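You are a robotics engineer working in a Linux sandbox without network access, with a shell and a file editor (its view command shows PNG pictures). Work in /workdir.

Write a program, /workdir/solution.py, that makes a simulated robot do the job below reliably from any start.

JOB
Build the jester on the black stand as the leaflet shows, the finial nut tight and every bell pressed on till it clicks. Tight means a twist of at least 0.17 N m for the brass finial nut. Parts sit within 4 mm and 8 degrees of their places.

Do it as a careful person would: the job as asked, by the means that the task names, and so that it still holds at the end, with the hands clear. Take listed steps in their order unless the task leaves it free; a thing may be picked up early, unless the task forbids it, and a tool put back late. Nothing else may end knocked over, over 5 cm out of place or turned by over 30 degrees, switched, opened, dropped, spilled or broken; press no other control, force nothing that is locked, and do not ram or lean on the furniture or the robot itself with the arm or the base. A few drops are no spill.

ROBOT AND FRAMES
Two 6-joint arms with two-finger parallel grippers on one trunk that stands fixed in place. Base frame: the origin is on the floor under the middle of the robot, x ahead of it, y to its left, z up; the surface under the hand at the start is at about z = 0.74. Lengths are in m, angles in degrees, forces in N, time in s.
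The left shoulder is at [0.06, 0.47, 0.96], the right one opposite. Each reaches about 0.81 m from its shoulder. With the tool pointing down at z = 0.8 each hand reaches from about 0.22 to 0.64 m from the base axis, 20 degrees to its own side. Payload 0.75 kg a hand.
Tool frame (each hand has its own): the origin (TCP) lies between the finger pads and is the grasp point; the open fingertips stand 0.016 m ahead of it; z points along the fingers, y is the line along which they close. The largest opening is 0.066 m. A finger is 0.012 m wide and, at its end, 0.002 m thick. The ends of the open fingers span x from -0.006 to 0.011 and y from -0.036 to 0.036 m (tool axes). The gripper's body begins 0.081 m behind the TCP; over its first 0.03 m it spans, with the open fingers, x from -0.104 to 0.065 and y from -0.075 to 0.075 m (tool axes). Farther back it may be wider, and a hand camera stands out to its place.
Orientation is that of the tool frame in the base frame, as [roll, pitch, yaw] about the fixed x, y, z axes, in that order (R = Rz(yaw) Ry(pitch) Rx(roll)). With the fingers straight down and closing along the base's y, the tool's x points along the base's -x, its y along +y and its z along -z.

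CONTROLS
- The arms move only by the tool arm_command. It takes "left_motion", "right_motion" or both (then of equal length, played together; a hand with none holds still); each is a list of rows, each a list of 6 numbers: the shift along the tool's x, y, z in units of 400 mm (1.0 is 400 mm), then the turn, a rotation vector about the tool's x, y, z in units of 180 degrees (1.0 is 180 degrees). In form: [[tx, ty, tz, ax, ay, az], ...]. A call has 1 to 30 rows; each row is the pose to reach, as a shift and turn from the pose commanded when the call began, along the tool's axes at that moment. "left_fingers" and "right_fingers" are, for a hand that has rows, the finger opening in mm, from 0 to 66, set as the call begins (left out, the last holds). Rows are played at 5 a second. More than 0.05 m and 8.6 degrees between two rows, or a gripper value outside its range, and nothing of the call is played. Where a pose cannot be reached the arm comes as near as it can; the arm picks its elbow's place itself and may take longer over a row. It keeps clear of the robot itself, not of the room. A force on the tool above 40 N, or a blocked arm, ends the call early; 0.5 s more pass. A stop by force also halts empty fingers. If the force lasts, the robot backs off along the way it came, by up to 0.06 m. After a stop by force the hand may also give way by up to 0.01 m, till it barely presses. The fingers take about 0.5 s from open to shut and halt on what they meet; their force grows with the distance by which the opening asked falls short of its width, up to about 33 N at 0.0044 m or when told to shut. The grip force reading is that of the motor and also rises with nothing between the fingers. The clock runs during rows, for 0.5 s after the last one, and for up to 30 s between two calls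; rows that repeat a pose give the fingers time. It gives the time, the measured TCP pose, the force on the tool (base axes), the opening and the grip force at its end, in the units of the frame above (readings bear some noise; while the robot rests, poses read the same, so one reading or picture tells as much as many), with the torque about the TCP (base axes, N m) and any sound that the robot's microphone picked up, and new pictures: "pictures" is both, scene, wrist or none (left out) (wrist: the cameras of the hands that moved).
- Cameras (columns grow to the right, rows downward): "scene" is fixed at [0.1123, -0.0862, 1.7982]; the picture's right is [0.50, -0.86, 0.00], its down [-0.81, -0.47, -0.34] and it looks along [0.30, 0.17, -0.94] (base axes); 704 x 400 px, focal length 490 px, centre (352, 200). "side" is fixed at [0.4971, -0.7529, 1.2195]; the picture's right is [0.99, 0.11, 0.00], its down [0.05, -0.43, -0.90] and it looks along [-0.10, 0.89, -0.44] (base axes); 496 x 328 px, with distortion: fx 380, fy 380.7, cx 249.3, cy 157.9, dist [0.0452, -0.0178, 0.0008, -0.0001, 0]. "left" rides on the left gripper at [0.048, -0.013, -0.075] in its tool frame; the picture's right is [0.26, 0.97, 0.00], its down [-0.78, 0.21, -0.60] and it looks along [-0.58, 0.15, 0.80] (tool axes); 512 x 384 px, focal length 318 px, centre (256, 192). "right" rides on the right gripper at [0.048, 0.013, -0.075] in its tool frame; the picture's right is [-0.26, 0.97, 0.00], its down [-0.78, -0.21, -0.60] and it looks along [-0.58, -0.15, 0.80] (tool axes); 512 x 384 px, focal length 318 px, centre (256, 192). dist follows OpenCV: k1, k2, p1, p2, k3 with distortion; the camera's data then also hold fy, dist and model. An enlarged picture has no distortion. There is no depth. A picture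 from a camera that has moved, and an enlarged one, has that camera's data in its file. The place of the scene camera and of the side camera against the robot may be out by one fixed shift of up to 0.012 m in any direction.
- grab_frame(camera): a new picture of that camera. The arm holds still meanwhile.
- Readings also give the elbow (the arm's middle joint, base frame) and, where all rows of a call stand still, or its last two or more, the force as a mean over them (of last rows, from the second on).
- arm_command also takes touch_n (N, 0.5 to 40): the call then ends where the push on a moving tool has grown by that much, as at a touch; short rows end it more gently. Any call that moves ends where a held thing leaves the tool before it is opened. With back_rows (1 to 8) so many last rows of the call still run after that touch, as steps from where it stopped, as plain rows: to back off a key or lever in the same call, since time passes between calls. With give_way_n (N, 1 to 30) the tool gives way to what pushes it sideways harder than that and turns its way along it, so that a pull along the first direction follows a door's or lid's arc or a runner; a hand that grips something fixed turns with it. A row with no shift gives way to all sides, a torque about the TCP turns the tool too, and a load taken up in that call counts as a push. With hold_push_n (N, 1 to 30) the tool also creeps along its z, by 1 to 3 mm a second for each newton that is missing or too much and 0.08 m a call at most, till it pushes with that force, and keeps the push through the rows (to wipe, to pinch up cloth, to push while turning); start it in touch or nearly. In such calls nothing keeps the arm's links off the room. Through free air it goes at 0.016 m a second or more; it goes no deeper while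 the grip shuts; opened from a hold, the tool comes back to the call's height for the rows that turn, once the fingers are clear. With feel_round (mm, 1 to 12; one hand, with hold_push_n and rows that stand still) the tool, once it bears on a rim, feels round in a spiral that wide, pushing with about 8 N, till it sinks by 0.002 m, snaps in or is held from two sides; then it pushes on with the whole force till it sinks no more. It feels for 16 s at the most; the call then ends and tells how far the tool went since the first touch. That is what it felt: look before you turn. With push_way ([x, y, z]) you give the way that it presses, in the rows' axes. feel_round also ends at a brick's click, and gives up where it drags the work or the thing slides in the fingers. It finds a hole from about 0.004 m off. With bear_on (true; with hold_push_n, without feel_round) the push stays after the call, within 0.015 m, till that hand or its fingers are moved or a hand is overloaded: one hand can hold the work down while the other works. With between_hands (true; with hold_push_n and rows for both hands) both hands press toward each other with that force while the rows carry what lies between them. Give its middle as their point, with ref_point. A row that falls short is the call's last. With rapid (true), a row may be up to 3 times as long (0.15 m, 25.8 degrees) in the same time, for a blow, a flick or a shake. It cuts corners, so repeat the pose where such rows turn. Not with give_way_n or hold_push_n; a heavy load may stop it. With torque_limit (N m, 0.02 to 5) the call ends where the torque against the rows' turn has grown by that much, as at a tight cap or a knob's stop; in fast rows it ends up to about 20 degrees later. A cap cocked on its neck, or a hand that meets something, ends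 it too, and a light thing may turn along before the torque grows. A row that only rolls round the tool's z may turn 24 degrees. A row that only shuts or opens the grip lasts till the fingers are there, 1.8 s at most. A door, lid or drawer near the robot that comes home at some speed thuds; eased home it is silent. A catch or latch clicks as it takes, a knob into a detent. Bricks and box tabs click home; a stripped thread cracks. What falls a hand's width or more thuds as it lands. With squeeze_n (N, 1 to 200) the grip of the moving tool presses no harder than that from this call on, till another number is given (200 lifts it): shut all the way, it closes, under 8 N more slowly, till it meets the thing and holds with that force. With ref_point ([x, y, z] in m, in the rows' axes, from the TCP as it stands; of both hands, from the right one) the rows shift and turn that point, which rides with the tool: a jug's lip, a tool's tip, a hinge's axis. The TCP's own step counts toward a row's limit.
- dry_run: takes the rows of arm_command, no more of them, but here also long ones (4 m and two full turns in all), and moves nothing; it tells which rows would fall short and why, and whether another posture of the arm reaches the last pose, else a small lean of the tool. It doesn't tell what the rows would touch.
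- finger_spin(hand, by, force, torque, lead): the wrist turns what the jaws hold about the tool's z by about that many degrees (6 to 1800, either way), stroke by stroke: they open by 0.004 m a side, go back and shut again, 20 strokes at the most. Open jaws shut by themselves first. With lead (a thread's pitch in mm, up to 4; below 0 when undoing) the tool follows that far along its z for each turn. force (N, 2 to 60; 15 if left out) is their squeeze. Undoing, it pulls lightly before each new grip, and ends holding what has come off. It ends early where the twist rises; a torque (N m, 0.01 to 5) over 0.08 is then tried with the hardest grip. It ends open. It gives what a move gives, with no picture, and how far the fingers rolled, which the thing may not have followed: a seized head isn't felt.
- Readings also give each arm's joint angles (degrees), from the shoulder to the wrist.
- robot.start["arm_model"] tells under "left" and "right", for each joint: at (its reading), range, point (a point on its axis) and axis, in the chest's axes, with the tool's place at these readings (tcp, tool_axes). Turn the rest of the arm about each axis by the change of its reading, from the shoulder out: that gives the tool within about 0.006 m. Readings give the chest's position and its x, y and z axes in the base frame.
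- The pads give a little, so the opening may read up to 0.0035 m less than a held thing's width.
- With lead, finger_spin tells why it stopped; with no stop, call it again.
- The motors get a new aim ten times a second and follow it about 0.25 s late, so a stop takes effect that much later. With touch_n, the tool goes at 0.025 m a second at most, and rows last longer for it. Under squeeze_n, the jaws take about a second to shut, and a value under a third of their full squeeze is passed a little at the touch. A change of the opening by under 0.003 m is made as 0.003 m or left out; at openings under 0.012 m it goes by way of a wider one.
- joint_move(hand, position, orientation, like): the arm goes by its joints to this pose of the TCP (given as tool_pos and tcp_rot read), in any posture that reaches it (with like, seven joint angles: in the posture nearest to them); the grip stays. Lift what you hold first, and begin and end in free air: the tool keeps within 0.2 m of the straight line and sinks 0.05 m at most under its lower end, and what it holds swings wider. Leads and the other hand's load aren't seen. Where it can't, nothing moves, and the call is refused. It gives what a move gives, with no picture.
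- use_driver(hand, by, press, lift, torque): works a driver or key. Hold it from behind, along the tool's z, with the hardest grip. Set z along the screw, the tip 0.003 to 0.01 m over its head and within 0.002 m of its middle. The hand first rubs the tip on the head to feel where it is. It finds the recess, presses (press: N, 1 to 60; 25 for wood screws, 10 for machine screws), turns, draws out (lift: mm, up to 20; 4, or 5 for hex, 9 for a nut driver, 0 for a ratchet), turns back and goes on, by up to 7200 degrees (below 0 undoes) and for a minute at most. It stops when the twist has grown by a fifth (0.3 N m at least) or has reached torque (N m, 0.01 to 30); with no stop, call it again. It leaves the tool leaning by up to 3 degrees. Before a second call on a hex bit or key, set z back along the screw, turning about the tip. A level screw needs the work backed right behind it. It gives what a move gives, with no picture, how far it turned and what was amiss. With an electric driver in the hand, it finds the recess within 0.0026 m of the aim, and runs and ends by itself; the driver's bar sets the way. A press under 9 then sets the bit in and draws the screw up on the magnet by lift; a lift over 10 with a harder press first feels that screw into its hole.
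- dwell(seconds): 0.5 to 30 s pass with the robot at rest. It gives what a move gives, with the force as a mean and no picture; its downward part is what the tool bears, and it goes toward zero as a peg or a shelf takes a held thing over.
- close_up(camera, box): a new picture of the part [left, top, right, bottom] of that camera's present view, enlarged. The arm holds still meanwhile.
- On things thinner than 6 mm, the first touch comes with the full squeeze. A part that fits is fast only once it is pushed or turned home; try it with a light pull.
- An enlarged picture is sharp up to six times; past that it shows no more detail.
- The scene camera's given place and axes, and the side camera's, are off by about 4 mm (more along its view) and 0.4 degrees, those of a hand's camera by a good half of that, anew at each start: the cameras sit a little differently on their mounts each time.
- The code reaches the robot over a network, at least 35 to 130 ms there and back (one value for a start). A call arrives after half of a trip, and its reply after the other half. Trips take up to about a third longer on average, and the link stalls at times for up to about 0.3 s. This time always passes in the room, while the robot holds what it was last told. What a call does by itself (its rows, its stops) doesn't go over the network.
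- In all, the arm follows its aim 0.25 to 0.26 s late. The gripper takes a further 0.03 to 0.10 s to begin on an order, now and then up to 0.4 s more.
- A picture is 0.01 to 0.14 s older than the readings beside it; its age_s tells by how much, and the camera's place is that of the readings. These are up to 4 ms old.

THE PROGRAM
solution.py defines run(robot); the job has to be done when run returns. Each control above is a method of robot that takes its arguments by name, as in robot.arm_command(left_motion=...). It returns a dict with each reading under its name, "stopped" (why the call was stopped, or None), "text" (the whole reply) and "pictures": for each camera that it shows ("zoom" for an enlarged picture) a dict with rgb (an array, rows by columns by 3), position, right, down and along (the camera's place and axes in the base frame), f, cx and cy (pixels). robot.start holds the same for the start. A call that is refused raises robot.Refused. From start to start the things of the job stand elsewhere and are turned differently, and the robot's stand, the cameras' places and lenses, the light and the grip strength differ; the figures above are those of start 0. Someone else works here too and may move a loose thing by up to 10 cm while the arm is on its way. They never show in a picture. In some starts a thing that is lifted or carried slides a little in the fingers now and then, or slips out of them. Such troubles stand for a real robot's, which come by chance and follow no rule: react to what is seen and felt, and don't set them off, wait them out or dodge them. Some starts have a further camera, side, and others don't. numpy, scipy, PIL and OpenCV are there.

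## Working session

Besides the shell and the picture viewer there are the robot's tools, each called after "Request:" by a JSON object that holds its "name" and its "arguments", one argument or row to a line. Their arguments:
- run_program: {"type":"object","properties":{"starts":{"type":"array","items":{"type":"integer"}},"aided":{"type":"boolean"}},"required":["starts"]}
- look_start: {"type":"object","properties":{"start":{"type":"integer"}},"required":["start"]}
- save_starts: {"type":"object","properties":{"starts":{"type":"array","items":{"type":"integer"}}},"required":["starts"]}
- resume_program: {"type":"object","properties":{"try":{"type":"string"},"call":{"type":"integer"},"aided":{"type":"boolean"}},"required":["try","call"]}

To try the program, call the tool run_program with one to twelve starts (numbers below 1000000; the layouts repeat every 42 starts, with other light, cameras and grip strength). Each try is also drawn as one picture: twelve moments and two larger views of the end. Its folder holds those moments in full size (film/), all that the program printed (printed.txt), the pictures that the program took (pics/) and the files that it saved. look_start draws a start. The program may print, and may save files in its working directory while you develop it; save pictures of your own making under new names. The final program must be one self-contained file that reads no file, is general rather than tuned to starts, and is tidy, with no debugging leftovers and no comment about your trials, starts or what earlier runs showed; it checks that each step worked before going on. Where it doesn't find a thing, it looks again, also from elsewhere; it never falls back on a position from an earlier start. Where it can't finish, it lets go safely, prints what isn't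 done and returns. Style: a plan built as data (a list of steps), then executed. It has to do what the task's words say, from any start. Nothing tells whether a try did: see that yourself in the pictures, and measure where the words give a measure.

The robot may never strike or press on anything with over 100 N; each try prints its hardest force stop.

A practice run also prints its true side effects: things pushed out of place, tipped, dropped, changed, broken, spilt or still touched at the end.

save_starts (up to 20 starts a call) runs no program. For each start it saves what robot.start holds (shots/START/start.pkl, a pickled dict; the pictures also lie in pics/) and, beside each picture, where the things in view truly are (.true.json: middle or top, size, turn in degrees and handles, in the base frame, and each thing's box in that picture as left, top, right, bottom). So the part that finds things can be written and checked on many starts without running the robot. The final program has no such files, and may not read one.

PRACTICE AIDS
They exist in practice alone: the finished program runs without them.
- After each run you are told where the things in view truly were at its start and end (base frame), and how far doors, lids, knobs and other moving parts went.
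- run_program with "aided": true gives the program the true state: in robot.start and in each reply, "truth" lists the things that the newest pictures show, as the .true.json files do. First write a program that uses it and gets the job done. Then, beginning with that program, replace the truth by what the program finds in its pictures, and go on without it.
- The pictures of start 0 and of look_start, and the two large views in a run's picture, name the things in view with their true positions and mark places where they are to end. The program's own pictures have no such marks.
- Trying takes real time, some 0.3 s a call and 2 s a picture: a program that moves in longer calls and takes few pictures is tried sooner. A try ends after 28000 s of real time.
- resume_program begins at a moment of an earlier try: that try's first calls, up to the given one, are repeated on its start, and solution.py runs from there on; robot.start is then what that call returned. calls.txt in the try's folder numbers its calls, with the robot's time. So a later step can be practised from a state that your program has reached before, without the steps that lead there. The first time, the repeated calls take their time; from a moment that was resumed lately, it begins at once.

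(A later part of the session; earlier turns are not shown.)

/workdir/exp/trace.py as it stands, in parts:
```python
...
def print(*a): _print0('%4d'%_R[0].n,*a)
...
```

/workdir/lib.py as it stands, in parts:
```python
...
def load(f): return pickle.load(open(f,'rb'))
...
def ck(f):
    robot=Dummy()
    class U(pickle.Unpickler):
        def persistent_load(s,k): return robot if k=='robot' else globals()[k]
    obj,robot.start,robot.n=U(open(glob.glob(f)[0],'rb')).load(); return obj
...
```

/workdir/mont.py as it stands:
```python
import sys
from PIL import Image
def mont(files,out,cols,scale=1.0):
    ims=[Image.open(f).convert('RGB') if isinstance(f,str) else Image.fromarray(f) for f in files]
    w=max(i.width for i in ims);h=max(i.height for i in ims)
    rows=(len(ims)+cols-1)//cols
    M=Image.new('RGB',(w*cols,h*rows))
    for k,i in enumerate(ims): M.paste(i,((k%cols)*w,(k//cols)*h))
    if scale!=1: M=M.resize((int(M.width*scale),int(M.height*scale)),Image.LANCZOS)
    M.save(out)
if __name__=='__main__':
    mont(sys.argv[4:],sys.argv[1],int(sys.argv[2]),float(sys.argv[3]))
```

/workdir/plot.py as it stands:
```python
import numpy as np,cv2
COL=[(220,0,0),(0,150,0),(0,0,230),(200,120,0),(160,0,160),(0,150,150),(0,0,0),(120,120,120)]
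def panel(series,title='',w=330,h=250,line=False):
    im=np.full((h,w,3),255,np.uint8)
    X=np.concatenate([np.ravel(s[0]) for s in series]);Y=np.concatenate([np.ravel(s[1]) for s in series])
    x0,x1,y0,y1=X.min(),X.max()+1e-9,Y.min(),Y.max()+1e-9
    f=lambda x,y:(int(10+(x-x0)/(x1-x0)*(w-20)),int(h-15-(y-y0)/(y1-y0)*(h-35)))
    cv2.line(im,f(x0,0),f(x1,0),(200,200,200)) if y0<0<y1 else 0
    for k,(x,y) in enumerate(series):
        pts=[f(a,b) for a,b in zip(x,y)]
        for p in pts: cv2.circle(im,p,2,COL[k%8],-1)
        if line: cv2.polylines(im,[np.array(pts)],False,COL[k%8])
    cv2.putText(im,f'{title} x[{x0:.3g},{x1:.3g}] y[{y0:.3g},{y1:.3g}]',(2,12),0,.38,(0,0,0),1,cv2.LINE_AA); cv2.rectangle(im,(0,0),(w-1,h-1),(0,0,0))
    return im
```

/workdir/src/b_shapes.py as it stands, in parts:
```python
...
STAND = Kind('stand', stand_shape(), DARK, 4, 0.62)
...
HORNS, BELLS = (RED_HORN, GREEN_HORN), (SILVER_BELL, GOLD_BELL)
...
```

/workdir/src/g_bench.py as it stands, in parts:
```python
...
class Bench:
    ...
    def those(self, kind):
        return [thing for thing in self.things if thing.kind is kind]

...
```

View /workdir/v/a.png

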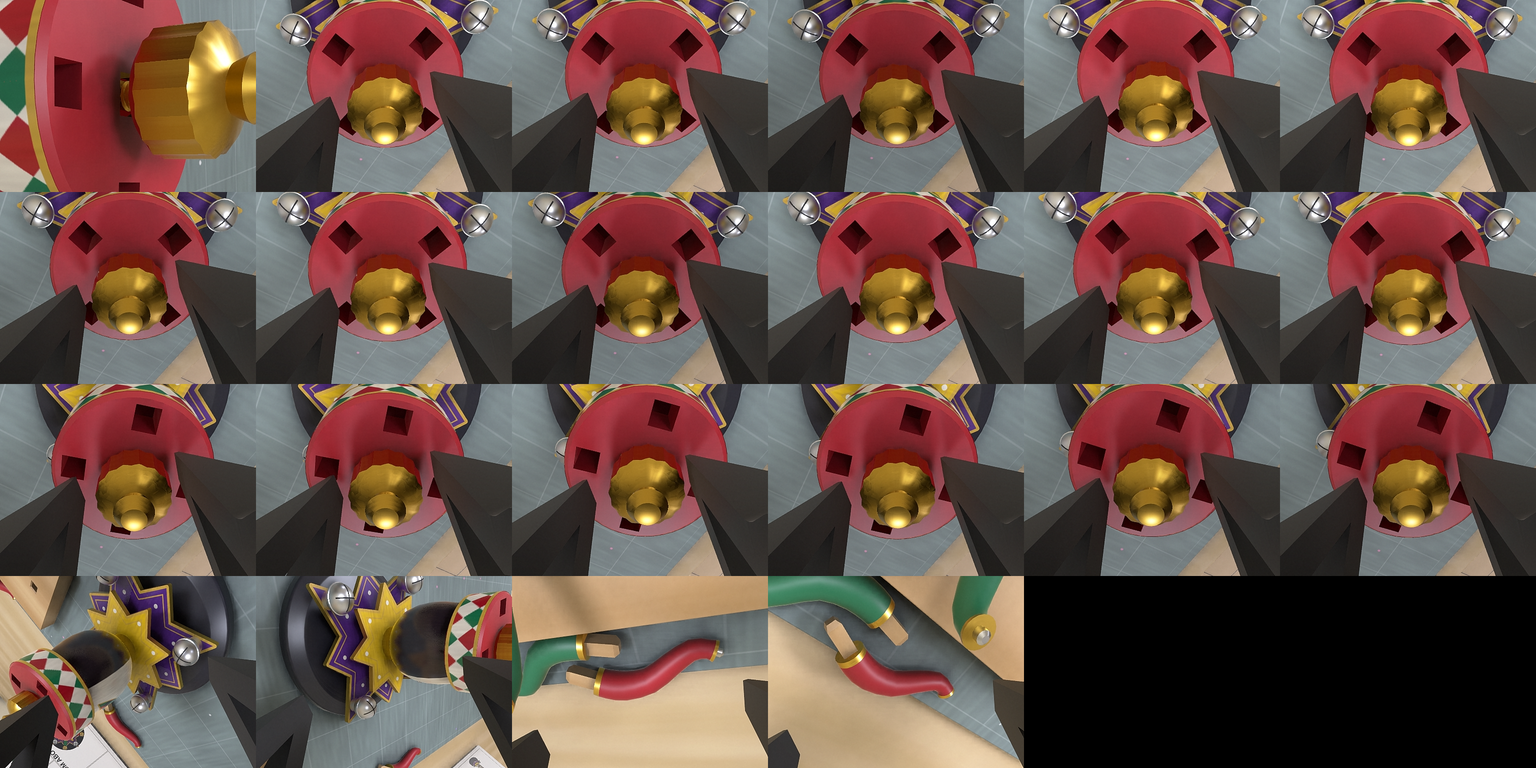

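```bash
cd /workdir && cat > lg.sh <<'EOF'
awk -v a=$2 -v b=$3 '$1>=a && $1<=b' /workdir/runs/$1/${4:-log}.txt | cut -c1-${5:-135}
EOF
cat > ar.sh <<'EOF'
awk -v a=$2 -v b=$3 '/^[0-9]/{on=($1>=a && $1<=b); if(on) printf "\n%s", $0; next} on{printf " |%s", substr($0,6)}' /workdir/runs/$1/arms.txt; echo
EOF
cat > xs.sh <<'EOF'
r=$1; c=$2; s=$3; shift 3; fs=""; for k in "$@"; do fs="$fs $(ls /workdir/runs/$r/x$(printf %03d $k)_*)"; done; python3 /workdir/mont.py /workdir/v/a.png $c $s $fs
EOF
sh lg.sh 033_start1 380 430;  sh lg.sh 033_start1 520 600; sh lg.sh 033_start1 690 760
```

```text
 382    follow_host stand 0.42 [0.0 0.1 0.0 0.0 0.0 0.0] #43
 382    sight stand 0.48 [-0.5 -0.0 -0.1 0.0 0.0 -0.1] #44
 382   take left frill cost 0.8 w 26/36 lean 28 tilt 1 [-0.4 1.4 11.4]
 387    close_on frill 0.49 [0.1 -0.2 -0.2 0.0 0.1 -0.0] #45
 394    shut w 24.3 [0.3 0.0 -0.8]
 397    grip 0.51 [0.2 -0.1 0.2 0.0 0.0 -0.0] w 24.3 #46
 401    grip 0.47 [0.1 0.0 -0.1 0.0 0.0 -0.0] w 24.3 #47
 402    check_host stand 0.61 [0.2 -0.1 -0.1 0.0 0.0 0.0] #48
 411    sink [-0.3 -0.2 104.3] -> [0.3 0.6 80.6] True F [1.2 -3.0 3.4] lean 38
 414     press 6 [-0.5 0.4 55.2] F [1.0 -2.7 5.4]
 415     press 12 [-0.9 1.5 47.6] F [8.3 -9.8 10.1]
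 417     press 6 [-1.0 0.3 37.5] F [3.0 -5.0 4.8]
 418     press 12 [-0.6 0.5 34.3] F [9.3 -11.7 11.9]
 419     press 18 [-1.6 3.0 25.9] F [12.4 -13.3 14.6]
 421     press 6 [-0.5 0.2 17.0] F [-0.3 -1.3 5.4]
 422     press 12 [-0.7 0.9 14.2] F [8.9 -10.9 12.7]
 423     press 18 [-0.8 1.2 13.7] F [9.8 -11.2 17.6]
 424     press 25 [-0.5 1.7 13.2] F [10.9 -13.1 21.2]
 424    sink [0.3 0.6 80.6] -> [-0.5 1.7 13.2] False F [10.9 -13.1 21.2] lean 38
 424 Setback: the frill jams
 424 CHECKPOINT 424 setback
 424   free_hands
 429    grip 0.48 [-2.3 0.0 1.2 -1.5 -3.2 -2.2] w 24.3 #49
 429   set_down
 525    inspect head 0.54 [329.9 231.5 776.8] moved 1.2 tilt 1 #59
 533    follow_host stand 0.54 [0.4 -0.2 0.0 0.0 0.0 -0.0] #60
 533    sight stand 0.58 [0.1 -0.4 0.0 0.0 0.0 -0.9] #61
 533   take left head cost 0.8 w 56/66 lean 37 tilt 0 [-3.2 -1.8 26.2]
 538    close_on head 0.56 [0.4 0.4 0.2 0.6 -0.1 0.2] #62
 543    shut w 53.8 [-0.3 0.0 -0.3]
 546    grip 0.29 [0.1 -0.0 -0.0 -0.5 -0.3 -0.6] w 53.8 #63
 549    grip 0.20 [-0.0 0.0 -0.0 -0.0 -0.0 -0.0] w 53.8 #64
 549 Setback: the head is not made out in the fingers
 549 CHECKPOINT 549 setback
 549   free_hands
 554    grip 0.23 [-0.0 0.0 -0.0 -0.0 -0.0 -0.0] w 53.8 #65
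 554   set_down
 562 FIT head t 1045 real 1187
 573    inspect head 0.67 [357.4 -1.7 776.9] moved 0.3 tilt 0 #66
 581    follow_host stand 0.55 [0.2 -0.0 0.0 0.0 0.0 0.0] #67
 581    sight stand 0.56 [0.1 0.0 0.0 0.0 0.0 0.5] #68
 581   take right head cost 0.4 w 56/66 lean 30 tilt 0 [-2.1 -2.1 26.0]
 586    close_on head 0.58 [-0.0 -0.1 0.1 -0.1 -0.1 -1.0] #69
 593    shut w 54.7 [1.4 -0.0 0.4]
 596    grip 0.03 [-0.0 0.0 0.0 -0.0 0.0 0.0] w 54.7 #70
 596 Setback: the head is not made out in the fingers
 596 CHECKPOINT 596 setback
 596   free_hands
 695    follow_host stand 0.50 [0.4 0.4 0.0 0.0 0.0 -0.0] #82
 695    sight stand 0.55 [0.0 0.1 0.4 0.0 0.0 -0.1] #83
 695   take right crown cost 0.8 w 60/66 lean 37 tilt 0 [1.0 1.0 10.2]
 700    close_on crown 0.54 [0.6 0.6 0.1 0.2 -0.1 0.1] #84
 706    shut w 58.5 [0.4 0.0 -0.1]
 709    grip 0.54 [-0.8 -0.2 0.1 0.3 -0.0 -0.2] w 58.5 #85
 712    grip 0.59 [0.0 0.0 -0.0 0.0 -0.0 0.0] w 58.5 #86
 713    check_host stand 0.83 [-0.2 -0.6 0.1 0.0 0.0 -0.0] #87
 721     press 6 [0.2 0.1 18.5] F [1.5 0.6 6.5]
 722     press 11 [0.1 -0.1 18.2] F [6.6 5.8 11.8]
 722    sink [0.2 -0.2 35.6] -> [0.1 -0.1 18.2] False F [6.6 5.8 11.8] lean 37
 724    grip 0.59 [-0.0 -0.0 -0.0 0.0 -0.3 0.0] w 58.5 #88
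 730     press 6 [-0.6 2.2 20.8] F [0.1 0.0 10.5]
 731     press 11 [-0.8 2.0 20.9] F [2.8 2.4 15.5]
 731    sink [-1.0 1.2 36.1] -> [-0.8 2.0 20.9] False F [2.8 2.4 15.5] lean 37
 733    grip 0.59 [0.0 0.0 -0.0 -0.0 0.2 -0.0] w 58.5 #89
 739     press 6 [0.3 0.3 18.5] F [7.9 5.8 10.0]
 740     press 11 [0.2 -0.1 18.0] F [10.5 8.5 14.6]
 740    sink [-1.4 -0.2 35.2] -> [0.2 -0.1 18.0] False F [10.5 8.5 14.6] lean 37
 742    grip 0.59 [-0.3 0.0 -0.4 0.1 -3.6 -0.1] w 58.5 #90
 751     press 6 [-1.0 0.3 19.6] F [1.3 0.6 5.2]
 752     press 11 [-0.8 -1.1 17.2] F [3.7 2.7 10.4]
 754     press 6 [-1.0 -0.6 14.0] F [4.8 2.8 13.8]
 755     press 11 [-1.1 -0.8 13.8] F [8.0 5.7 16.8]
 755    sink [-1.9 -0.2 36.5] -> [-1.1 -0.8 13.8] False F [8.0 5.7 16.8] lean 34
 757    grip 0.53 [-0.4 0.0 -0.4 0.0 -6.7 0.3] w 58.5 #91
```

```bash
cd /workdir && sh xs.sh 033_start1 4 0.9 47 49 63 64 70 86 90 91; sh lg.sh 033_start1 596 680 | grep -v "follow\|CHECK"; sh lg.sh 033_start1 860 900 | grep -v "follow\|CHECK"; cat src/e_fit.py
```

```text
 596    grip 0.03 [-0.0 0.0 0.0 -0.0 0.0 0.0] w 54.7 #70
 596 Setback: the head is not made out in the fingers
 596   free_hands
 601    grip 0.04 [-0.0 0.0 0.0 -0.0 0.0 0.0] w 54.7 #71
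 601   set_down
 609 FIT head t 1108 real 1270
 617    inspect head 0.66 [357.2 0.5 777.0] moved 1.1 tilt 0 #72
 625    sight stand 0.57 [-0.3 -0.2 0.2 0.0 0.0 -0.8] #74
 625   take right head cost 0.4 w 56/66 lean 30 tilt 0 [-2.5 -1.5 26.0]
 630    close_on head 0.54 [-0.1 0.1 -0.1 0.1 0.0 0.2] #75
 635    shut w 54.0 [0.4 -0.0 -0.0]
 638    grip 0.46 [-1.3 -0.1 0.3 0.0 -0.2 -0.2] w 54.0 #76
 641    grip 0.28 [-0.1 -0.0 0.1 0.1 -0.0 0.2] w 54.0 #77
 642    check_host stand 0.50 [0.3 0.4 0.0 0.0 0.0 -0.0] #78
 653     press 6 [-0.8 -1.4 64.5] F [4.1 3.6 7.2]
 653    sink [-0.1 -0.1 92.2] -> [-0.8 -1.4 64.5] True F [4.1 3.6 7.2] lean 30
 656     press 6 [0.5 -0.3 35.5] F [2.8 1.8 5.0]
 658     press 6 [0.6 -0.0 20.0] F [5.0 3.6 5.8]
 661     press 6 [0.3 -0.3 1.0] F [8.6 7.1 6.8]
 661    sink [-0.8 -1.4 64.5] -> [0.3 -0.3 1.0] True F [8.6 7.1 6.8] lean 30
 662     press 6 [0.2 -0.3 0.5] F [8.1 7.3 7.1]
 663     press 12 [0.3 -0.5 0.4] F [6.0 4.3 11.6]
 674    is_seated head 0.50 [-0.1 -0.5 0.2 -0.1 -0.1 -0.9] #80
 675 Done: put the head on the post
 675 FIT crown t 1249 real 1392
 861    sight stand 0.68 [-2.1 0.8 0.1 0.0 0.0 2.1] #103
 861   take right crown cost 0.2 w 60/66 lean 23 tilt 0 [0.7 -0.7 9.6]
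 866    close_on crown 0.52 [-0.0 -0.9 -0.0 -0.5 -0.1 -0.1] #104
 871    shut w 58.5 [1.0 -0.0 -0.2]
 874    grip 0.53 [-0.9 -0.1 0.1 -0.2 -0.3 -0.1] w 58.5 #105
 877    grip 0.51 [-0.0 -0.1 0.1 0.1 0.0 0.0] w 58.5 #106
 878    check_host stand 0.57 [0.4 -0.0 0.0 0.0 0.0 -0.0] #107
 887    sink [-0.0 0.1 35.0] -> [0.7 -0.3 13.3] True F [2.2 2.4 2.3] lean 23
 889     press 6 [0.0 -0.4 0.2] F [-1.6 -1.6 3.6]
 889    sink [0.7 -0.3 13.3] -> [0.0 -0.4 0.2] True F [-1.6 -1.6 3.6] lean 23
 890     press 6 [0.1 -0.2 -0.1] F [4.8 3.9 6.4]
 891     press 12 [0.1 -0.3 -0.2] F [3.5 2.4 13.2]


# ---------------------------------------------------------------- fitting shapes to pictures

def nearest_faces(picture, bodies, uv):
    """Depth and paint of the nearest face of the (shape, pose) bodies at each pixel place."""
    depths, paints = np.full(len(uv), np.inf), np.full(len(uv), -1)
    for shape, pose in bodies if len(uv) else ():
        local = inverse(picture.pose) @ pose
        middle = carry(local, shape.middle)
        rays = picture.local_rays(uv)
        near = np.nonzero(norm(np.cross(unit(rays), middle), axis=1) < shape.radius)[0]
        if not len(near):
            continue
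        quads, normals = carry(local, shape.quads), swing(local, shape.normals)
        heights = dot(quads.mean(1), normals)
        faces = np.nonzero((heights < 0) & (quads[..., 2].min(1) > MM))[0]
        corners = quads[faces, :, :2] / quads[faces, :, 2:]
        (left, top), (right, bottom), (u, v) = corners.min(1).T, corners.max(1).T, rays[near, :2].T[..., None]
        ray, face = np.nonzero((u > left) & (u < right) & (v > top) & (v < bottom))
        ray, spokes, face = near[ray], corners[face] - rays[near[ray], None, :2], faces[face]
        ahead = np.roll(spokes, -1, 1)
        inside = (spokes[..., 0] * ahead[..., 1] < spokes[..., 1] * ahead[..., 0]).all(1)
        ray, face = ray[inside], face[inside]
        depth = heights[face] / np.minimum(dot(rays[ray], normals[face]), -1e-9)
        depth = np.clip(depth, quads[face, :, 2].min(1), quads[face, :, 2].max(1))
        np.minimum.at(depths, ray, depth)
        first = depth == depths[ray]
        paints[ray[first]] = shape.paints[face[first]]
    return depths, paints


class Edges:
    """Where a picture shows edges near those that a shape at a pose would have."""

    def __init__(self, picture, shape, pose, others, reach):
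        eye = carry(inverse(pose), origin(picture.pose))
        facing = (dot(shape.normals, eye - shape.quads.mean(1)) > 0)[shape.sides]
        keep = np.nonzero(facing.any(1) & (shape.marked | ~facing.all(1)))[0]
        points = carry(pose, shape.points[keep])
        depth = (points - origin(picture.pose)) @ picture.pose[:3, 2]
        uv = picture.project(points)
        run = picture.project(points + swing(pose, shape.runs[keep])) - uv
        across = unit(run[:, ::-1] * [-1, 1])
        outward = (facing[keep, :1].astype(int) - facing[keep, 1:]) * across * 0.1 * MM * picture.focal / depth[:, None]
        seen = picture.shows(uv, 3) & (depth > 0.02)
        bodies = [(shape, pose)] + others + picture.hands
        seen[seen] = nearest_faces(picture, bodies, (uv + outward)[seen])[0] > depth[seen] - 0.7 * MM
        keep, points, depth, self.uv, self.across = keep[seen], points[seen], depth[seen], uv[seen], across[seen]
        self.index = keep
        self.pixel = norm(eye - shape.middle) / picture.focal
        self.lengths = norm(run[seen], axis=1) * self.pixel

        stride = max(1., reach / self.pixel / 16, 0.12 * MM / self.pixel)
        self.step = stride * self.pixel
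        half = int(reach / self.step) + 4
        lines = self.uv[:, None] + self.across[:, None] * np.arange(-half, half + 1)[:, None] * stride
        colours = sample(picture.blurred(stride), lines + np.multiply.outer([-0.4, 0, 0.4], run[seen, None])).mean(0)
        change = norm(colours[:, 2:] - colours[:, :-2], axis=-1)
        before, here, after = change[:, :-2], change[:, 1:-1], change[:, 2:]
        peaks = (here > before) & (here >= after) & picture.shows(lines[:, 2:-2], 2 * stride)
        self.places = (np.arange(2 - half, half - 1) + peaks * (after - before)
                       / np.maximum(4 * here - 2 * before - 2 * after, 1e-6)) * self.step
        logs = np.log(colours + 12)
        contrast = ((logs[:, 3:-1] - logs[:, 1:-3]) ** 2).sum(-1)
        floor = 0.07 ** 2 + 20 * (np.percentile(contrast, 30) if contrast.size else 0)
        self.strengths = peaks * contrast ** 2 / (contrast ** 2 + min(floor, 0.2 ** 2) ** 2)
        paints = np.where(facing[keep], shape.paints[shape.sides[keep]], ANY)
        likeness = likenesses(colours)
        rows = np.arange(len(keep))
        for side, part in enumerate((slice(0, -4), slice(4, None))):
            own, other = paints[:, side], paints[:, 1 - side]
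            self.strengths *= 0.1 + 0.9 * likeness[own, rows, part]
            self.strengths *= 1 - 0.6 * likeness[other, rows, part] * ((own != other) & (other != ANY))[:, None]

        lateral = np.c_[self.across, -dot(self.across, picture.local_rays(self.uv)[:, :2])]
        pushes = swing(picture.pose, lateral) * (self.pixel * picture.focal / depth)[:, None]
        self.slopes = np.hstack([pushes, np.cross(points - origin(pose), pushes)])

    def support(self, moves, blur):
        """The length of edge that is borne out after each of many sets of moves across the edges."""
        if not len(self.uv):
            return np.zeros(len(moves))
        width = max(0.7, blur / self.step)
        field = np.minimum(gaussian_filter1d(self.strengths, width, mode='constant') * 2.5 * width, 1)
        field = np.pad(field, ((0, 0), (1, 1)))
        columns = np.clip(np.round(moves / self.step).astype(int) + field.shape[1] // 2, 0, field.shape[1] - 1)
        return field[np.arange(len(field)), columns] @ self.lengths

    def pulls(self, moves, blur):
        """How well each edge is borne out after these moves, and how much farther it should go."""
        misses = self.places - moves[:, None]
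        shares = self.strengths * np.exp(-0.5 * misses ** 2 / (blur ** 2 + (0.6 * self.step) ** 2))
        total = shares.sum(1)
        return np.minimum(total, 1), (shares * misses).sum(1) / (total + 1e-9)


@dataclass
class Fit:
    pose: np.ndarray
    covariance: np.ndarray
    share: float
    length: float


def fit(shape, pose, freedom, pictures, others=(), rounds=3):
    """The pose that best suits the pictures' edges; freedom's rows are the likely steps away from the given one."""
    size = len(freedom)
    state, slips = np.zeros(size), np.zeros((len(pictures), 2))
    span = np.sqrt(((freedom[:, None, :3] + np.cross(freedom[:, None, 3:], swing(pose, shape.skin[::20]))) ** 2)
                   .sum(0).max(1).mean())
    reach = np.clip(2.5 * span, 1.5 * MM, 14 * MM)
    for stage in range(rounds):
        views = [Edges(picture, shape, pose, list(others), reach) for picture in pictures]
        slopes = []
        for k, (view, picture) in enumerate(zip(views, pictures)):
            slopes.append(np.zeros((len(view.uv), size + slips.size)))
            slopes[k][:, :size] = view.slopes @ freedom.T
            slopes[k][:, size + 2 * k:size + 2 * k + 2] = view.across * picture.slack
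        step = np.r_[np.zeros(size), slips.ravel()]
        if stage == 0 and span > MM:
            draws = np.random.default_rng(0).normal(size=(min(800, 10 * 3 ** size), size))
            for scale in (1.1, 0.45, 0.2):
                trials = step[:size] + np.r_[[0 * state], draws] * scale
                marks = sum(v.support(trials @ s[:, :size].T, span * scale / 4) for v, s in zip(views, slopes))
                step[:size] = trials[np.argmax((marks + 1e-9) * np.exp(-0.01 * (trials ** 2).sum(1)))]
        for blur in np.geomspace(reach / 5, max(reach / 14, 0.2 * MM), 6):
            normal, pull = np.eye(len(step)), -step - np.r_[state, 0 * slips.ravel()]
            length = 0.
            for view, slope in zip(views, slopes):
                borne, misses = view.pulls(slope @ step, blur)
                length += borne @ view.lengths
                weights = borne * view.lengths / (2 * MM) / (blur ** 2 + (0.6 * view.step) ** 2)
                normal, pull = normal + slope.T @ (slope * weights[:, None]), pull + slope.T @ (weights * misses)
            step += np.linalg.solve(normal, pull)
        pose, state, slips = nudged(pose, step[:size] @ freedom), state + step[:size], step[size:]
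        reach = max(reach / 3, 1.2 * MM)
    covariance = freedom.T @ np.linalg.inv(normal)[:size, :size] @ freedom
    return Fit(pose, covariance, length / (sum(view.lengths.sum() for view in views) + 5 * MM), length)


def free(metres, degrees, pose=np.eye(4), about=(0, 0, 0)):
    """Likely steps: along and about a frame's axes, the turns centred this far from the fitted origin."""
    ways = pose[:3, :3].T
    steps = np.block([[ways, np.zeros((3, 3))], [np.cross(about, ways), ways]])
    sizes = np.r_[np.broadcast_to(metres, 3), np.broadcast_to(degrees, 3) * DEG]
    return (steps * sizes[:, None])[sizes > 0]
```

View /workdir/v/a.png

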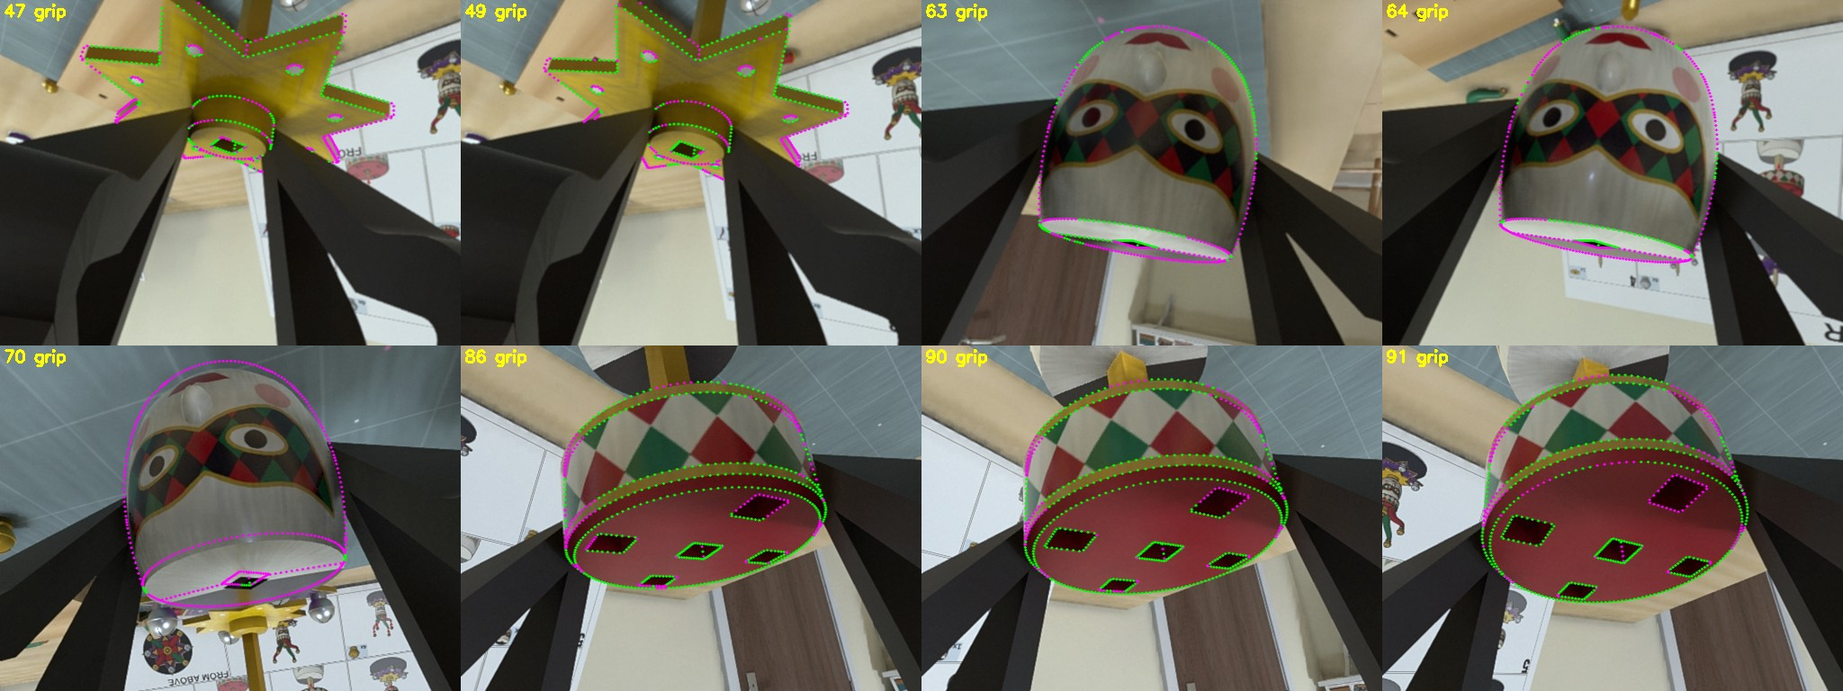

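```bash
cd /workdir && sh lg.sh 033_start2 300 1030 | grep -v "follow\|CHECK\|push\|free_hands\|grip\|sight\|check_host" | cut -c1-120 | head -90; grep -A22 "^def likenesses" src/d_picture.py
```

```text
 313    inspect silver bell 0.07 [661.7 -59.4 757.0] moved 0.0 tilt 4 #32
 313 Setback: the silver bell is not where it was
 317 FIT silver bell t 627 real 686
 317   look_for
 358    inspect silver bell 0.35 [473.5 -306.0 758.2] moved 17.8 tilt 81 #33
 368   take right silver bell cost 1.2 w 19/29 lean 36 tilt 0 [0.3 0.0 11.9]
 373    close_on silver bell 0.38 [-0.4 0.0 -0.1 -0.0 0.4 -0.2] #36
 382    shut w 15.4 [-2.8 -0.0 -0.9]
 394    sink [0.2 -0.0 6.9] -> [0.2 0.9 1.8] True F [-4.6 -4.4 3.6] lean 47
 410    sink [-0.1 0.4 8.9] -> [-0.1 -3.2 -3.9] True F [-5.8 -11.8 2.4] lean 41
 421 Setback: the right arm does not reach there
 426   set_down
 433 FIT silver bell t 839 real 953
 442    inspect silver bell 0.31 [392.0 -20.0 760.1] moved 2.6 tilt 57 #43
 452   take left silver bell cost 0.2 w 19/29 lean 34 tilt 4 [0.4 0.1 11.1]
 457    close_on silver bell 0.16 [-2.9 -1.6 -0.0 0.1 0.0 -0.3] #46
 457 Setback: the silver bell has moved
 461 FIT silver bell t 902 real 996
 480    inspect silver bell 0.37 [387.2 -24.0 756.0] moved 7.5 tilt 130 #47
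 480   take right silver bell cost 4.0 w 19/29 lean 8 tilt 7 [0.0 0.0 12.2]
 485    close_on silver bell 0.41 [-0.1 -0.2 -0.1 0.1 -0.2 1.3] #48
 494    shut w 15.9 [-0.6 -0.0 -1.1]
 497   set_down
 513    inspect silver bell 0.39 [396.7 -22.4 755.7] moved 4.0 tilt 85 #50
 513   take right silver bell cost 3.7 w 19/29 lean 10 tilt 0 [0.0 0.0 12.2]
 518    close_on silver bell 0.38 [-0.3 -0.1 -0.1 0.0 0.1 -1.2] #51
 524    shut w 15.9 [1.4 -0.0 0.5]
 527   set_down
 544    inspect silver bell 0.33 [392.8 -22.9 755.5] moved 4.6 tilt 86 #53
 544   take right silver bell cost 3.7 w 19/29 lean 11 tilt 0 [0.0 0.0 12.2]
 549    close_on silver bell 0.35 [-0.5 -0.3 0.1 0.1 0.2 -0.0] #54
 558    shut w 15.7 [-1.3 0.0 -0.7]
 561   set_down
 578    inspect silver bell 0.34 [392.1 -19.3 755.5] moved 3.5 tilt 80 #56
 578   take left silver bell cost 3.7 w 19/29 lean 6 tilt 3 [0.0 0.0 12.2]
 586    close_on silver bell 0.27 [-0.4 0.6 0.1 -0.2 -0.2 -1.9] #57
 592 Setback: the fingers do not get round the silver bell
 598 FIT silver bell t 1175 real 1239
 609    inspect silver bell 0.35 [392.0 -19.0 756.4] moved 1.0 tilt 100 #58
 609   take right silver bell cost 4.0 w 19/29 lean 3 tilt 3 [0.0 -0.0 12.2]
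 614    close_on silver bell 0.36 [-0.0 -0.0 -0.1 -0.2 -0.2 -1.3] #59
 622    shut w 15.9 [0.7 0.0 -1.0]
 625   set_down
 641    inspect silver bell 0.34 [396.1 -16.9 756.8] moved 3.9 tilt 65 #61
 652   take left silver bell cost 1.2 w 19/29 lean 20 tilt 3 [0.3 0.0 11.9]
 658    close_on silver bell 0.30 [0.2 0.0 0.1 -0.2 -0.3 -0.8] #64
 666    shut w 15.4 [-1.1 -0.0 -1.0]
 675    sink [-0.2 0.3 6.9] -> [0.2 -0.9 0.7] True F [-5.7 3.2 4.0] lean 47
 688    sink [-0.2 -0.2 7.6] -> [0.9 -2.2 0.6] True F [-7.3 5.2 2.6] lean 47
 705    sink [-0.2 -0.1 6.5] -> [0.7 0.2 2.0] True F [-9.9 5.0 3.6] lean 46
 717 Setback: the silver bell does not click
 722   set_down
 729 FIT silver bell t 1428 real 1516
 740    inspect silver bell 0.36 [393.6 -16.6 759.1] moved 2.8 tilt 81 #72
 740   take left silver bell cost 4.0 w 19/29 lean 24 tilt 15 [0.0 0.0 12.2]
 747    close_on silver bell 0.30 [-0.3 -0.1 0.0 0.1 -0.0 0.3] #73
 753    shut w 16.5 [-1.7 -0.0 -0.6]
 756   set_down
 772    inspect silver bell 0.37 [395.0 431.8 758.1] moved 1.9 tilt 80 #75
 772   take left silver bell cost 4.0 w 19/29 lean 45 tilt 3 [0.0 -0.0 12.2]
 777    close_on silver bell 0.27 [-1.4 1.6 -0.1 0.0 0.0 0.2] #76
 784    shut w 15.9 [-1.1 -0.0 0.1]
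 787   set_down
 802    inspect silver bell 0.32 [395.9 432.8 758.4] moved 1.6 tilt 86 #78
 811   take left silver bell cost 1.2 w 19/29 lean 41 tilt 0 [0.3 0.0 11.9]
 816    close_on silver bell 0.36 [-0.4 -0.3 -0.1 -0.0 0.1 0.5] #81
 823    shut w 15.4 [-1.8 0.0 -1.8]
 837    sink [0.1 0.2 6.9] -> [0.3 0.3 1.4] True F [2.2 -2.9 4.3] lean 41
 853    sink [0.3 0.4 7.7] -> [-3.2 1.8 -3.2] True F [-6.3 4.0 3.7] lean 26
 871    sink [-1.5 0.8 6.2] -> [-0.5 -0.1 -0.2] True F [-0.4 1.2 3.6] lean 35
 875    >> 875 stopped in row 25 (left hand): the arm was blocked (hand on something outside); the commanded pose is now
 875 Setback: the left arm was stopped: stopped in row 25 (left hand): the arm was blocked (hand on something outside); 
 880   set_down
 888 FIT silver bell t 1771 real 1881
 907    inspect silver bell 0.38 [399.2 -16.7 754.8] moved 6.8 tilt 84 #88
 907   take right silver bell cost 3.7 w 19/29 lean 9 tilt 2 [0.0 0.0 12.2]
 912    close_on silver bell 0.35 [-0.7 0.3 0.1 0.1 -0.2 1.1] #89
 917    shut w 15.7 [-1.0 -0.0 -0.0]
 920   set_down
 935    inspect silver bell 0.37 [396.0 -14.6 755.5] moved 4.2 tilt 101 #91
 935   take right silver bell cost 4.0 w 19/29 lean 1 tilt 1 [0.0 -0.0 12.2]
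 940    close_on silver bell 0.35 [-0.9 0.1 -0.1 -0.2 -0.3 -1.5] #92
 944    shut w 15.7 [0.6 -0.0 0.2]
 947   set_down
 963    inspect silver bell 0.36 [391.4 -16.0 755.9] moved 3.3 tilt 88 #94
 963   take right silver bell cost 4.0 w 19/29 lean 12 tilt 0 [0.0 0.0 12.2]
 968    close_on silver bell 0.36 [-1.6 -0.5 0.1 -0.3 -0.5 -1.2] #95
 973    shut w 15.7 [-0.5 -0.0 -1.6]
 976   set_down
 999    inspect silver bell 0.36 [385.2 -24.6 755.7] moved 8.3 tilt 85 #97
def likenesses(colours):
    """For each paint, how well these colours go with it (0 to 1)."""
    if not colours.size:
        return np.zeros((len(PAINTS),) + colours.shape[:-1])
    hue, depth, light = np.moveaxis(cv2.cvtColor(colours, cv2.COLOR_RGB2HSV), -1, 0)

    def tint(middle, half, least):
        return ramp(abs(wrapped(hue - middle, 360)), 1.5 * half, half) * ramp(depth, least - 0.12, least)

    pale = ramp(depth, 0.36, 0.26)
    return np.array([np.ones_like(hue), tint(272, 22, 0.3), tint(47, 14, 0.58), tint(353, 14, 0.42),
                     tint(148, 22, 0.42), pale * ramp(light, 95, 135), ramp(light, 110, 70),
                     tint(36, 13, 0.25) * ramp(depth, 0.75, 0.62), np.ones_like(hue)])


class Picture:
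    """A picture with its camera's pose, which may be out by slack; its colours are balanced by gain."""

    def __init__(self, data, pose, gain=1., slack=0.4 * MM):
        self.data, self.pose, self.slack = data, pose, slack
        self.rgb = (data['rgb'] * gain).astype(np.float32)
        self.focal = data['f']
        self.centre = np.array([data['cx'], data['cy']]) - 0.5
```

```bash
cd /workdir && cat src/h_search.py; cat > p7.py <<'EOF'
from lib import *
for r in sys.argv[1:]:
    n=r.split('start')[1]; B=ck(sorted(glob.glob(f'runs/{r}/ck_*.pkl'))[0]); T={}
    for f in glob.glob(f'shots/{n}/pics/*.true.json'):
        d=json.load(open(f))
        for t in (d['things'] if isinstance(d,dict) else d):
            if 'middle' in t: T[(t['name'],tuple(np.round(t['middle'],3)))]=np.array(t['middle'])
    off=B.those(STAND)[0].middle-[v for k,v in T.items() if 'stand' in k[0]][0]
    for k,v in T.items():
        if re.search('bell|horn',k[0]) and not any(t.kind.name==k[0] and norm(t.middle-off-v)<.025 for t in B.things): print(r,'missed',k[0],v*1000)
    for t in B.things:
        if t.kind in HORNS+BELLS and not any(t.kind.name==k[0] and norm(t.middle-off-v)<.025 for k,v in T.items()): print(r,'false',t.kind.name,(t.middle-off)*1000)
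EOF
python3 p7.py $(cd runs; ls -d 033*)
```

```text
# ---------------------------------------------------------------- finding things

SEARCHED = np.array([[-0.185, -0.66], [0.36, 0.6]])


def attitudes(kind, lean):
    """Turns that cover the ways in which a kind of thing may lie, if it leans no more than so far."""
    spins = [0] if kind.symmetry == ROUND else range(0, 360 // kind.symmetry, 30 if lean else 10)
    leans = [(0, 0)] + list(itertools.product(range(0, 360, 30), range(30, lean + 1, 30)))
    heading, tilt, spin = np.array([way + (spin,) for way in leans for spin in spins]).T * DEG
    return turn(Z, heading) @ turn(Y, tilt) @ turn(Z, spin)


def distinct(poses, count, degrees):
    """The first so many poses that differ in their turn."""
    chosen = []
    while len(poses) and len(chosen) < count:
        chosen.append(poses[0])
        poses = poses[norm(gap(poses[0], poses)[:, 3:], axis=1) > degrees * DEG]
    return np.array(chosen)


def play_of(kind, metres, degrees, tilting=True):
    """The sizes of the likely shifts and turns of a resting thing, in its own axes."""
    tilt = min(degrees, kind.lean / 2) * tilting
    return [metres, metres, metres * tilt / degrees], [tilt, tilt, degrees * (kind.symmetry != ROUND)]


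def look_alikes(kind, pose):
    """The poses that may be taken for this one from afar."""
    middle = kind.shape.middle
    if kind.symmetry == ROUND:
        return shift(carry(pose, middle)) @ attitudes(kind, kind.lean) @ shift(-middle)
    if kind in HORNS:
        roll, flip = lattice(range(0, 360, 45), [0, 180]).T * DEG
        heart = HORN_PIN * MM / 2
        return pose @ shift(heart) @ turn(unit(heart), roll) @ turn(Y, flip) @ shift(-heart)
    return pose @ turn(Z, np.arange(0, 360 / kind.symmetry, 15) * DEG)


def best_fit(kind, poses, metres, degrees, pictures, others):
    fits = [fit(kind.shape, pose, free(*play_of(kind, metres, degrees), pose, swing(pose, kind.shape.middle)),
                pictures, others) for pose in poses]
    return max(fits, key=lambda f: f.share ** 2 * f.length * (1.15 if f.pose[2, 2] > 0.98 else 1))


class Search:
    """Finds things by their paints in whole pictures, leaving out what is known already."""

    def __init__(self, bench, pictures):
        self.bench, self.pictures = bench, pictures
        self.votes = [self.paint_votes(picture) for picture in pictures]
        for thing in bench.things:
            self.explain(thing)

    def paint_votes(self, picture):
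        """For each paint and pixel, whether a thing of that paint is there (100), is not (-100) or is hidden (0)."""
        places = picture.on_level(picture.pixels(1), MAT_Z).reshape(picture.rgb.shape)
        plan = carry(inverse(self.bench.mat), places)[..., :2]
        seen = ~picture.covered(picture.hands) & (plan[..., 0] > SEARCHED[0, 0])
        colours = picture.blurred(1.4)
        logs = np.log(colours + 12)
        surroundings = cv2.medianBlur(np.minimum(colours * 0.7, 255).astype(np.uint8), 45) / 0.7
        foreign = np.ones(seen.shape)
        for ground in (self.bench.on_mat(places, -10 * MM), ~self.bench.on_mat(places, 3 * MM)):
            near = ground & seen & (abs(plan) < MAT_HALF + 0.06).all(-1)
            if near.any():
                change = logs[ground] - np.median(logs[near], 0)
                foreign[ground] *= np.maximum(ramp(np.ptp(change, axis=1), 0.1, 0.2),
                                              ramp(abs(change[:, 1] + 0.1), 0.35, 0.5))
        foreign = np.maximum(foreign, ramp(norm(logs - np.log(surroundings + 12), axis=-1), 0.12, 0.3))
        likeness = likenesses(colours) * foreign
        light, patch = logs[..., 1], np.ones((9, 9))
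        glints = cv2.morphologyEx(light, cv2.MORPH_CLOSE, patch) - cv2.morphologyEx(light, cv2.MORPH_OPEN, patch)
        likeness[SILVER] = ramp(cv2.dilate(glints, patch), 0.2, 0.4) * ramp(np.ptp(logs, axis=-1), 0.4, 0.25)
        return ((200 * likeness - 100) * seen).astype(np.int8)

    def explain(self, thing):
        """Takes away the votes where a thing is, but for those of a horn that may lie on it."""
        for picture, votes in zip(self.pictures, self.votes):
            covered = picture.covered([thing.body])
            for paint in PAINTS:
                horn = paint in (RED, GREEN) and paint != thing.kind.paint
                votes[paint, covered] = np.maximum(votes[paint, covered], -40) if horn else 0

    def poll(self, paint, points):
        """Each picture's votes for a paint at a stack of points."""
        for picture, votes in zip(self.pictures, self.votes):
            uv = picture.project(points)
            columns, rows = np.moveaxis(np.clip(uv + 0.5, 0, picture.size - 1).astype(int), -1, 0)
            yield picture, votes[paint, rows, columns] * picture.shows(uv, 0) / 100

    def places(self, kind, height):
        """Places where the pictures agree on a patch of the kind's paint, the clearest first."""
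        cell = 4 * MM
        xs, ys = (np.arange(low, high, cell) for low, high in SEARCHED.T)
        found = []
        for level in (0.003, 0.02, 0.045) if kind in HORNS else (height,):
            points = carry(self.bench.mat, np.stack(np.broadcast_arrays(xs[:, None], ys, level), -1))
            votes = np.array([votes for _, votes in self.poll(kind.paint, points)])
            width = np.clip(0.25 * kind.shape.radius, 4 * MM, 20 * MM) / cell
            ayes, cast = (cv2.GaussianBlur(v.sum(0), (0, 0), width) for v in (np.maximum(votes, 0), abs(votes)))
            shares = ayes / (cast + 0.7)
            shares -= 0.8 * cv2.GaussianBlur(shares, (0, 0), 4 * width)
            peaks = (shares > 0.12) & (shares >= cv2.dilate(shares, np.ones((5, 5))))
            found += zip(shares[peaks], points[peaks])
        return [point for _, point in sorted(found, key=lambda place: -place[0])]

    def match(self, kind, poses, count, tilting):
        """Moves the most promising poses about till the shape's paints cover most votes."""
        shape, random = kind.shape, np.random.default_rng(0)
        paints = shape.paints[shape.skin_faces]
        picked = random.choice(np.nonzero((paints == kind.paint) | (kind.lean > 90))[0], 200)
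        points, normals = shape.skin[picked], shape.normals[shape.skin_faces[picked]]
        paints = np.where(np.isin(paints[picked], (kind.paint, DARK)), paints[picked], ANY)

        def marks(poses):
            places, facing, total = carry(poses, points), swing(poses, normals), 0
            for picture, votes in self.poll(paints, places):
                sights = origin(picture.pose) - places
                total = total + (votes * np.maximum(dot(facing, sights), 0) / dot(sights, sights) ** 1.5).sum(-1)
            return total

        poses = distinct(poses[np.argsort(-marks(poses))], 3 * count, 40 if kind.lean > 90 else 5)
        metres, degrees = play_of(kind, 0.08 * shape.radius, 10, tilting)
        for scale in (1, 0.8, 0.6, 0.4, 0.25):
            steps = np.r_[[np.zeros(6)], random.normal(size=(30, 6))] * scale
            moves = frame(steps[:, 3:] * degrees * DEG, steps[:, :3] * metres + shape.middle) @ shift(-shape.middle)
            trials = poses[:, None] @ moves
            results = marks(trials)
            poses = trials[range(len(poses)), results.argmax(1)]
        return distinct(poses[np.argsort(-results.max(1))], count, 25)

    def candidate(self, kind, place, heart):
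        """The best fit of a kind of thing whose paint has its heart near a place."""
        upright = shift(np.r_[place[:2], self.bench.floor(place) + heart[2]]) @ attitudes(kind, 0) @ shift(-heart)
        if kind is LEAFLET:
            x, y, yaw = lattice(np.arange(0.17, 0.33, 0.02), np.arange(-0.3, 0.31, 0.03), range(-24, 25, 8)).T
            upright = self.bench.mat @ shift(np.c_[x, y, 0 * x + TABLE_Z - MAT_Z]) @ turn(Z, yaw * DEG)
        if kind.symmetry == ROUND:
            poses = upright
        elif kind in HORNS:
            poses = self.match(kind, shift(place) @ attitudes(kind, kind.lean) @ shift(-heart), 5, True)
        else:
            poses = self.match(kind, upright, 2, False)
        if kind is HEAD:
            poses = np.r_[poses, self.match(kind, shift(place) @ attitudes(kind, kind.lean) @ shift(-heart), 2, True)]
        pictures = [picture for picture, vote in self.poll(kind.paint, place) if vote or kind.shape.radius > 0.03]
        return best_fit(kind, poses, 3.5 * MM, 5, pictures, self.bench.bodies())

    def find(self, kind):
        """Adds the likeliest further thing of a kind to the bench, if there is one."""
        heart = kind.shape.skin[kind.shape.paints[kind.shape.skin_faces] == kind.paint].mean(0)
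        tried, fits = [], []
        for place in self.places(kind, heart[2]):
            if len(tried) < 5 and all(norm(place - other) > 15 * MM for other in tried):
                tried.append(place)
                fits.append(self.candidate(kind, place, heart))
                for phantom in self.bench.phantoms:
                    if phantom.kind is kind and norm(origin(phantom.pose - fits[-1].pose)) < 12 * MM:
                        fits[-1].share *= 0.7
                if fits[-1].share > 0.55 * kind.clarity:
                    break
        best = max(fits, key=lambda f: f.share, default=None)
        if best and best.share > 0.25 * kind.clarity:
            self.bench.things.append(Thing(kind, best.pose))
            self.explain(self.bench.things[-1])Traceback (most recent call last):
  File "/workdir/p7.py", line 8, in <module>
    off=B.those(STAND)[0].middle-[v for k,v in T.items() if 'stand' in k[0]][0]
                                 ~~~~~~~~~~~~~~~~~~~~~~~~~~~~~~~~~~~~~~~~~~~^^^
IndexError: list index out of range
```

```bash
cd /workdir && ls shots/2 shots/2/pics; head -c 500 shots/2/pics/*scene.true.json
```

```text
shots/2:
pics
start.pkl

shots/2/pics:
000_left.json
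000_left.png
000_left.true.json
000_right.json
000_right.png
000_right.true.json
000_scene.json
000_scene.png
000_scene.true.json
000_side.json
000_side.png
000_side.true.json
{"time_s": 0.0, "things": [{"name": "black jester stand", "centre": [0.52, 0.079, 0.827], "size": [0.14, 0.14, 0.156], "yaw": -45.0, "tilt": 0, "foot_top_z": [0.749, 0.905], "box": [273, 183, 340, 265]}, {"name": "purple ruff", "centre": [0.555, 0.302, 0.757], "size": [0.114, 0.114, 0.016], "yaw": 171.0, "tilt": 0, "foot_top_z": [0.749, 0.765], "box": [322, 286, 401, 351]}, {"name": "yellow frill", "centre": [0.484, 0.481, 0.755], "size": [0.088, 0.088, 0.013], "yaw": -55.0, "tilt": 12, "foot_to
```

```bash
cd /workdir && sed -i "s/'middle'/'centre'/g" p7.py; python3 p7.py $(cd runs; ls -d 033*); python3 - <<'EOF'
import json,glob
for n in range(20):
    T={}
    for f in glob.glob(f'/workdir/shots/{n}/pics/*.true.json'):
        for t in json.load(open(f))['things']:
            if 'centre' in t: T[(t['name'],tuple(t['centre']))]=t
    print(n,[sum(k[0]==x for k in T) for x in('silver bell','gold bell','red horn','green horn')],[(k[0][:9],[int(v*1000) for v in k[1]],t['tilt']) for k,t in T.items() if 'horn' not in k[0] and t.get('tilt',0)>8 and 'leaflet' not in k[0]])
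EOF
```

```text
033_start0 false gold bell [ 357.46 -237.02  759.9 ]
033_start0 false silver bell [392.47  12.06 761.01]
033_start1 false gold bell [ 334.48 -148.12  759.9 ]
033_start1 false silver bell [ 324.14 -104.54  760.67]
033_start2 missed silver bell [361.  51. 760.]
033_start2 false gold bell [386.87 135.97 758.91]
033_start2 false silver bell [426.88 -57.02 760.43]
033_start2 false silver bell [652.91 -52.7  757.29]
033_start3 false gold bell [ 374.25 -186.39  760.84]
033_start3 false silver bell [ 471.66 -317.92  752.  ]
033_start4 false gold bell [ 312.11 -371.05  760.5 ]
033_start4 false silver bell [ 299.3  -406.55  760.88]
033_start5 false gold bell [311.72 -26.33 759.98]
033_start5 false silver bell [377.25 -14.92 759.46]
033_start6 false gold bell [ 342.79 -274.07  761.02]
033_start6 false silver bell [ 476.8  -323.75  750.48]
033_start8 false gold bell [ 300.24 -358.38  759.97]
033_start8 false silver bell [289.21 -79.06 762.16]
0 [3, 3, 2, 2] []
1 [3, 3, 2, 2] [('yellow fr', [437, 401, 754], 10), ('gold bell', [468, -435, 748], 76)]
2 [3, 3, 2, 2] [('yellow fr', [484, 481, 755], 12), ('brass fin', [337, 491, 757], 24)]
3 [3, 3, 2, 2] [('gold bell', [340, -336, 748], 90)]
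4 [3, 3, 2, 2] []
5 [3, 3, 2, 2] [('yellow fr', [479, 547, 753], 10), ('silver be', [359, -332, 750], 90)]
6 [3, 3, 2, 2] []
7 [3, 3, 2, 2] [('silver be', [496, -357, 749], 71)]
8 [3, 3, 2, 2] []
9 [3, 3, 2, 2] [('yellow fr', [467, 474, 755], 11)]
10 [3, 3, 2, 2] []
11 [3, 3, 2, 2] []
12 [3, 3, 2, 2] [('yellow fr', [433, 505, 754], 10)]
13 [3, 3, 2, 2] []
14 [3, 3, 2, 2] []
15 [3, 3, 2, 2] []
16 [3, 3, 2, 2] [('gold bell', [470, -251, 748], 76), ('gold bell', [319, -264, 748], 76)]
17 [3, 3, 2, 2] [('silver be', [479, -418, 749], 90)]
18 [3, 3, 2, 2] []
19 [3, 3, 2, 2] []
```

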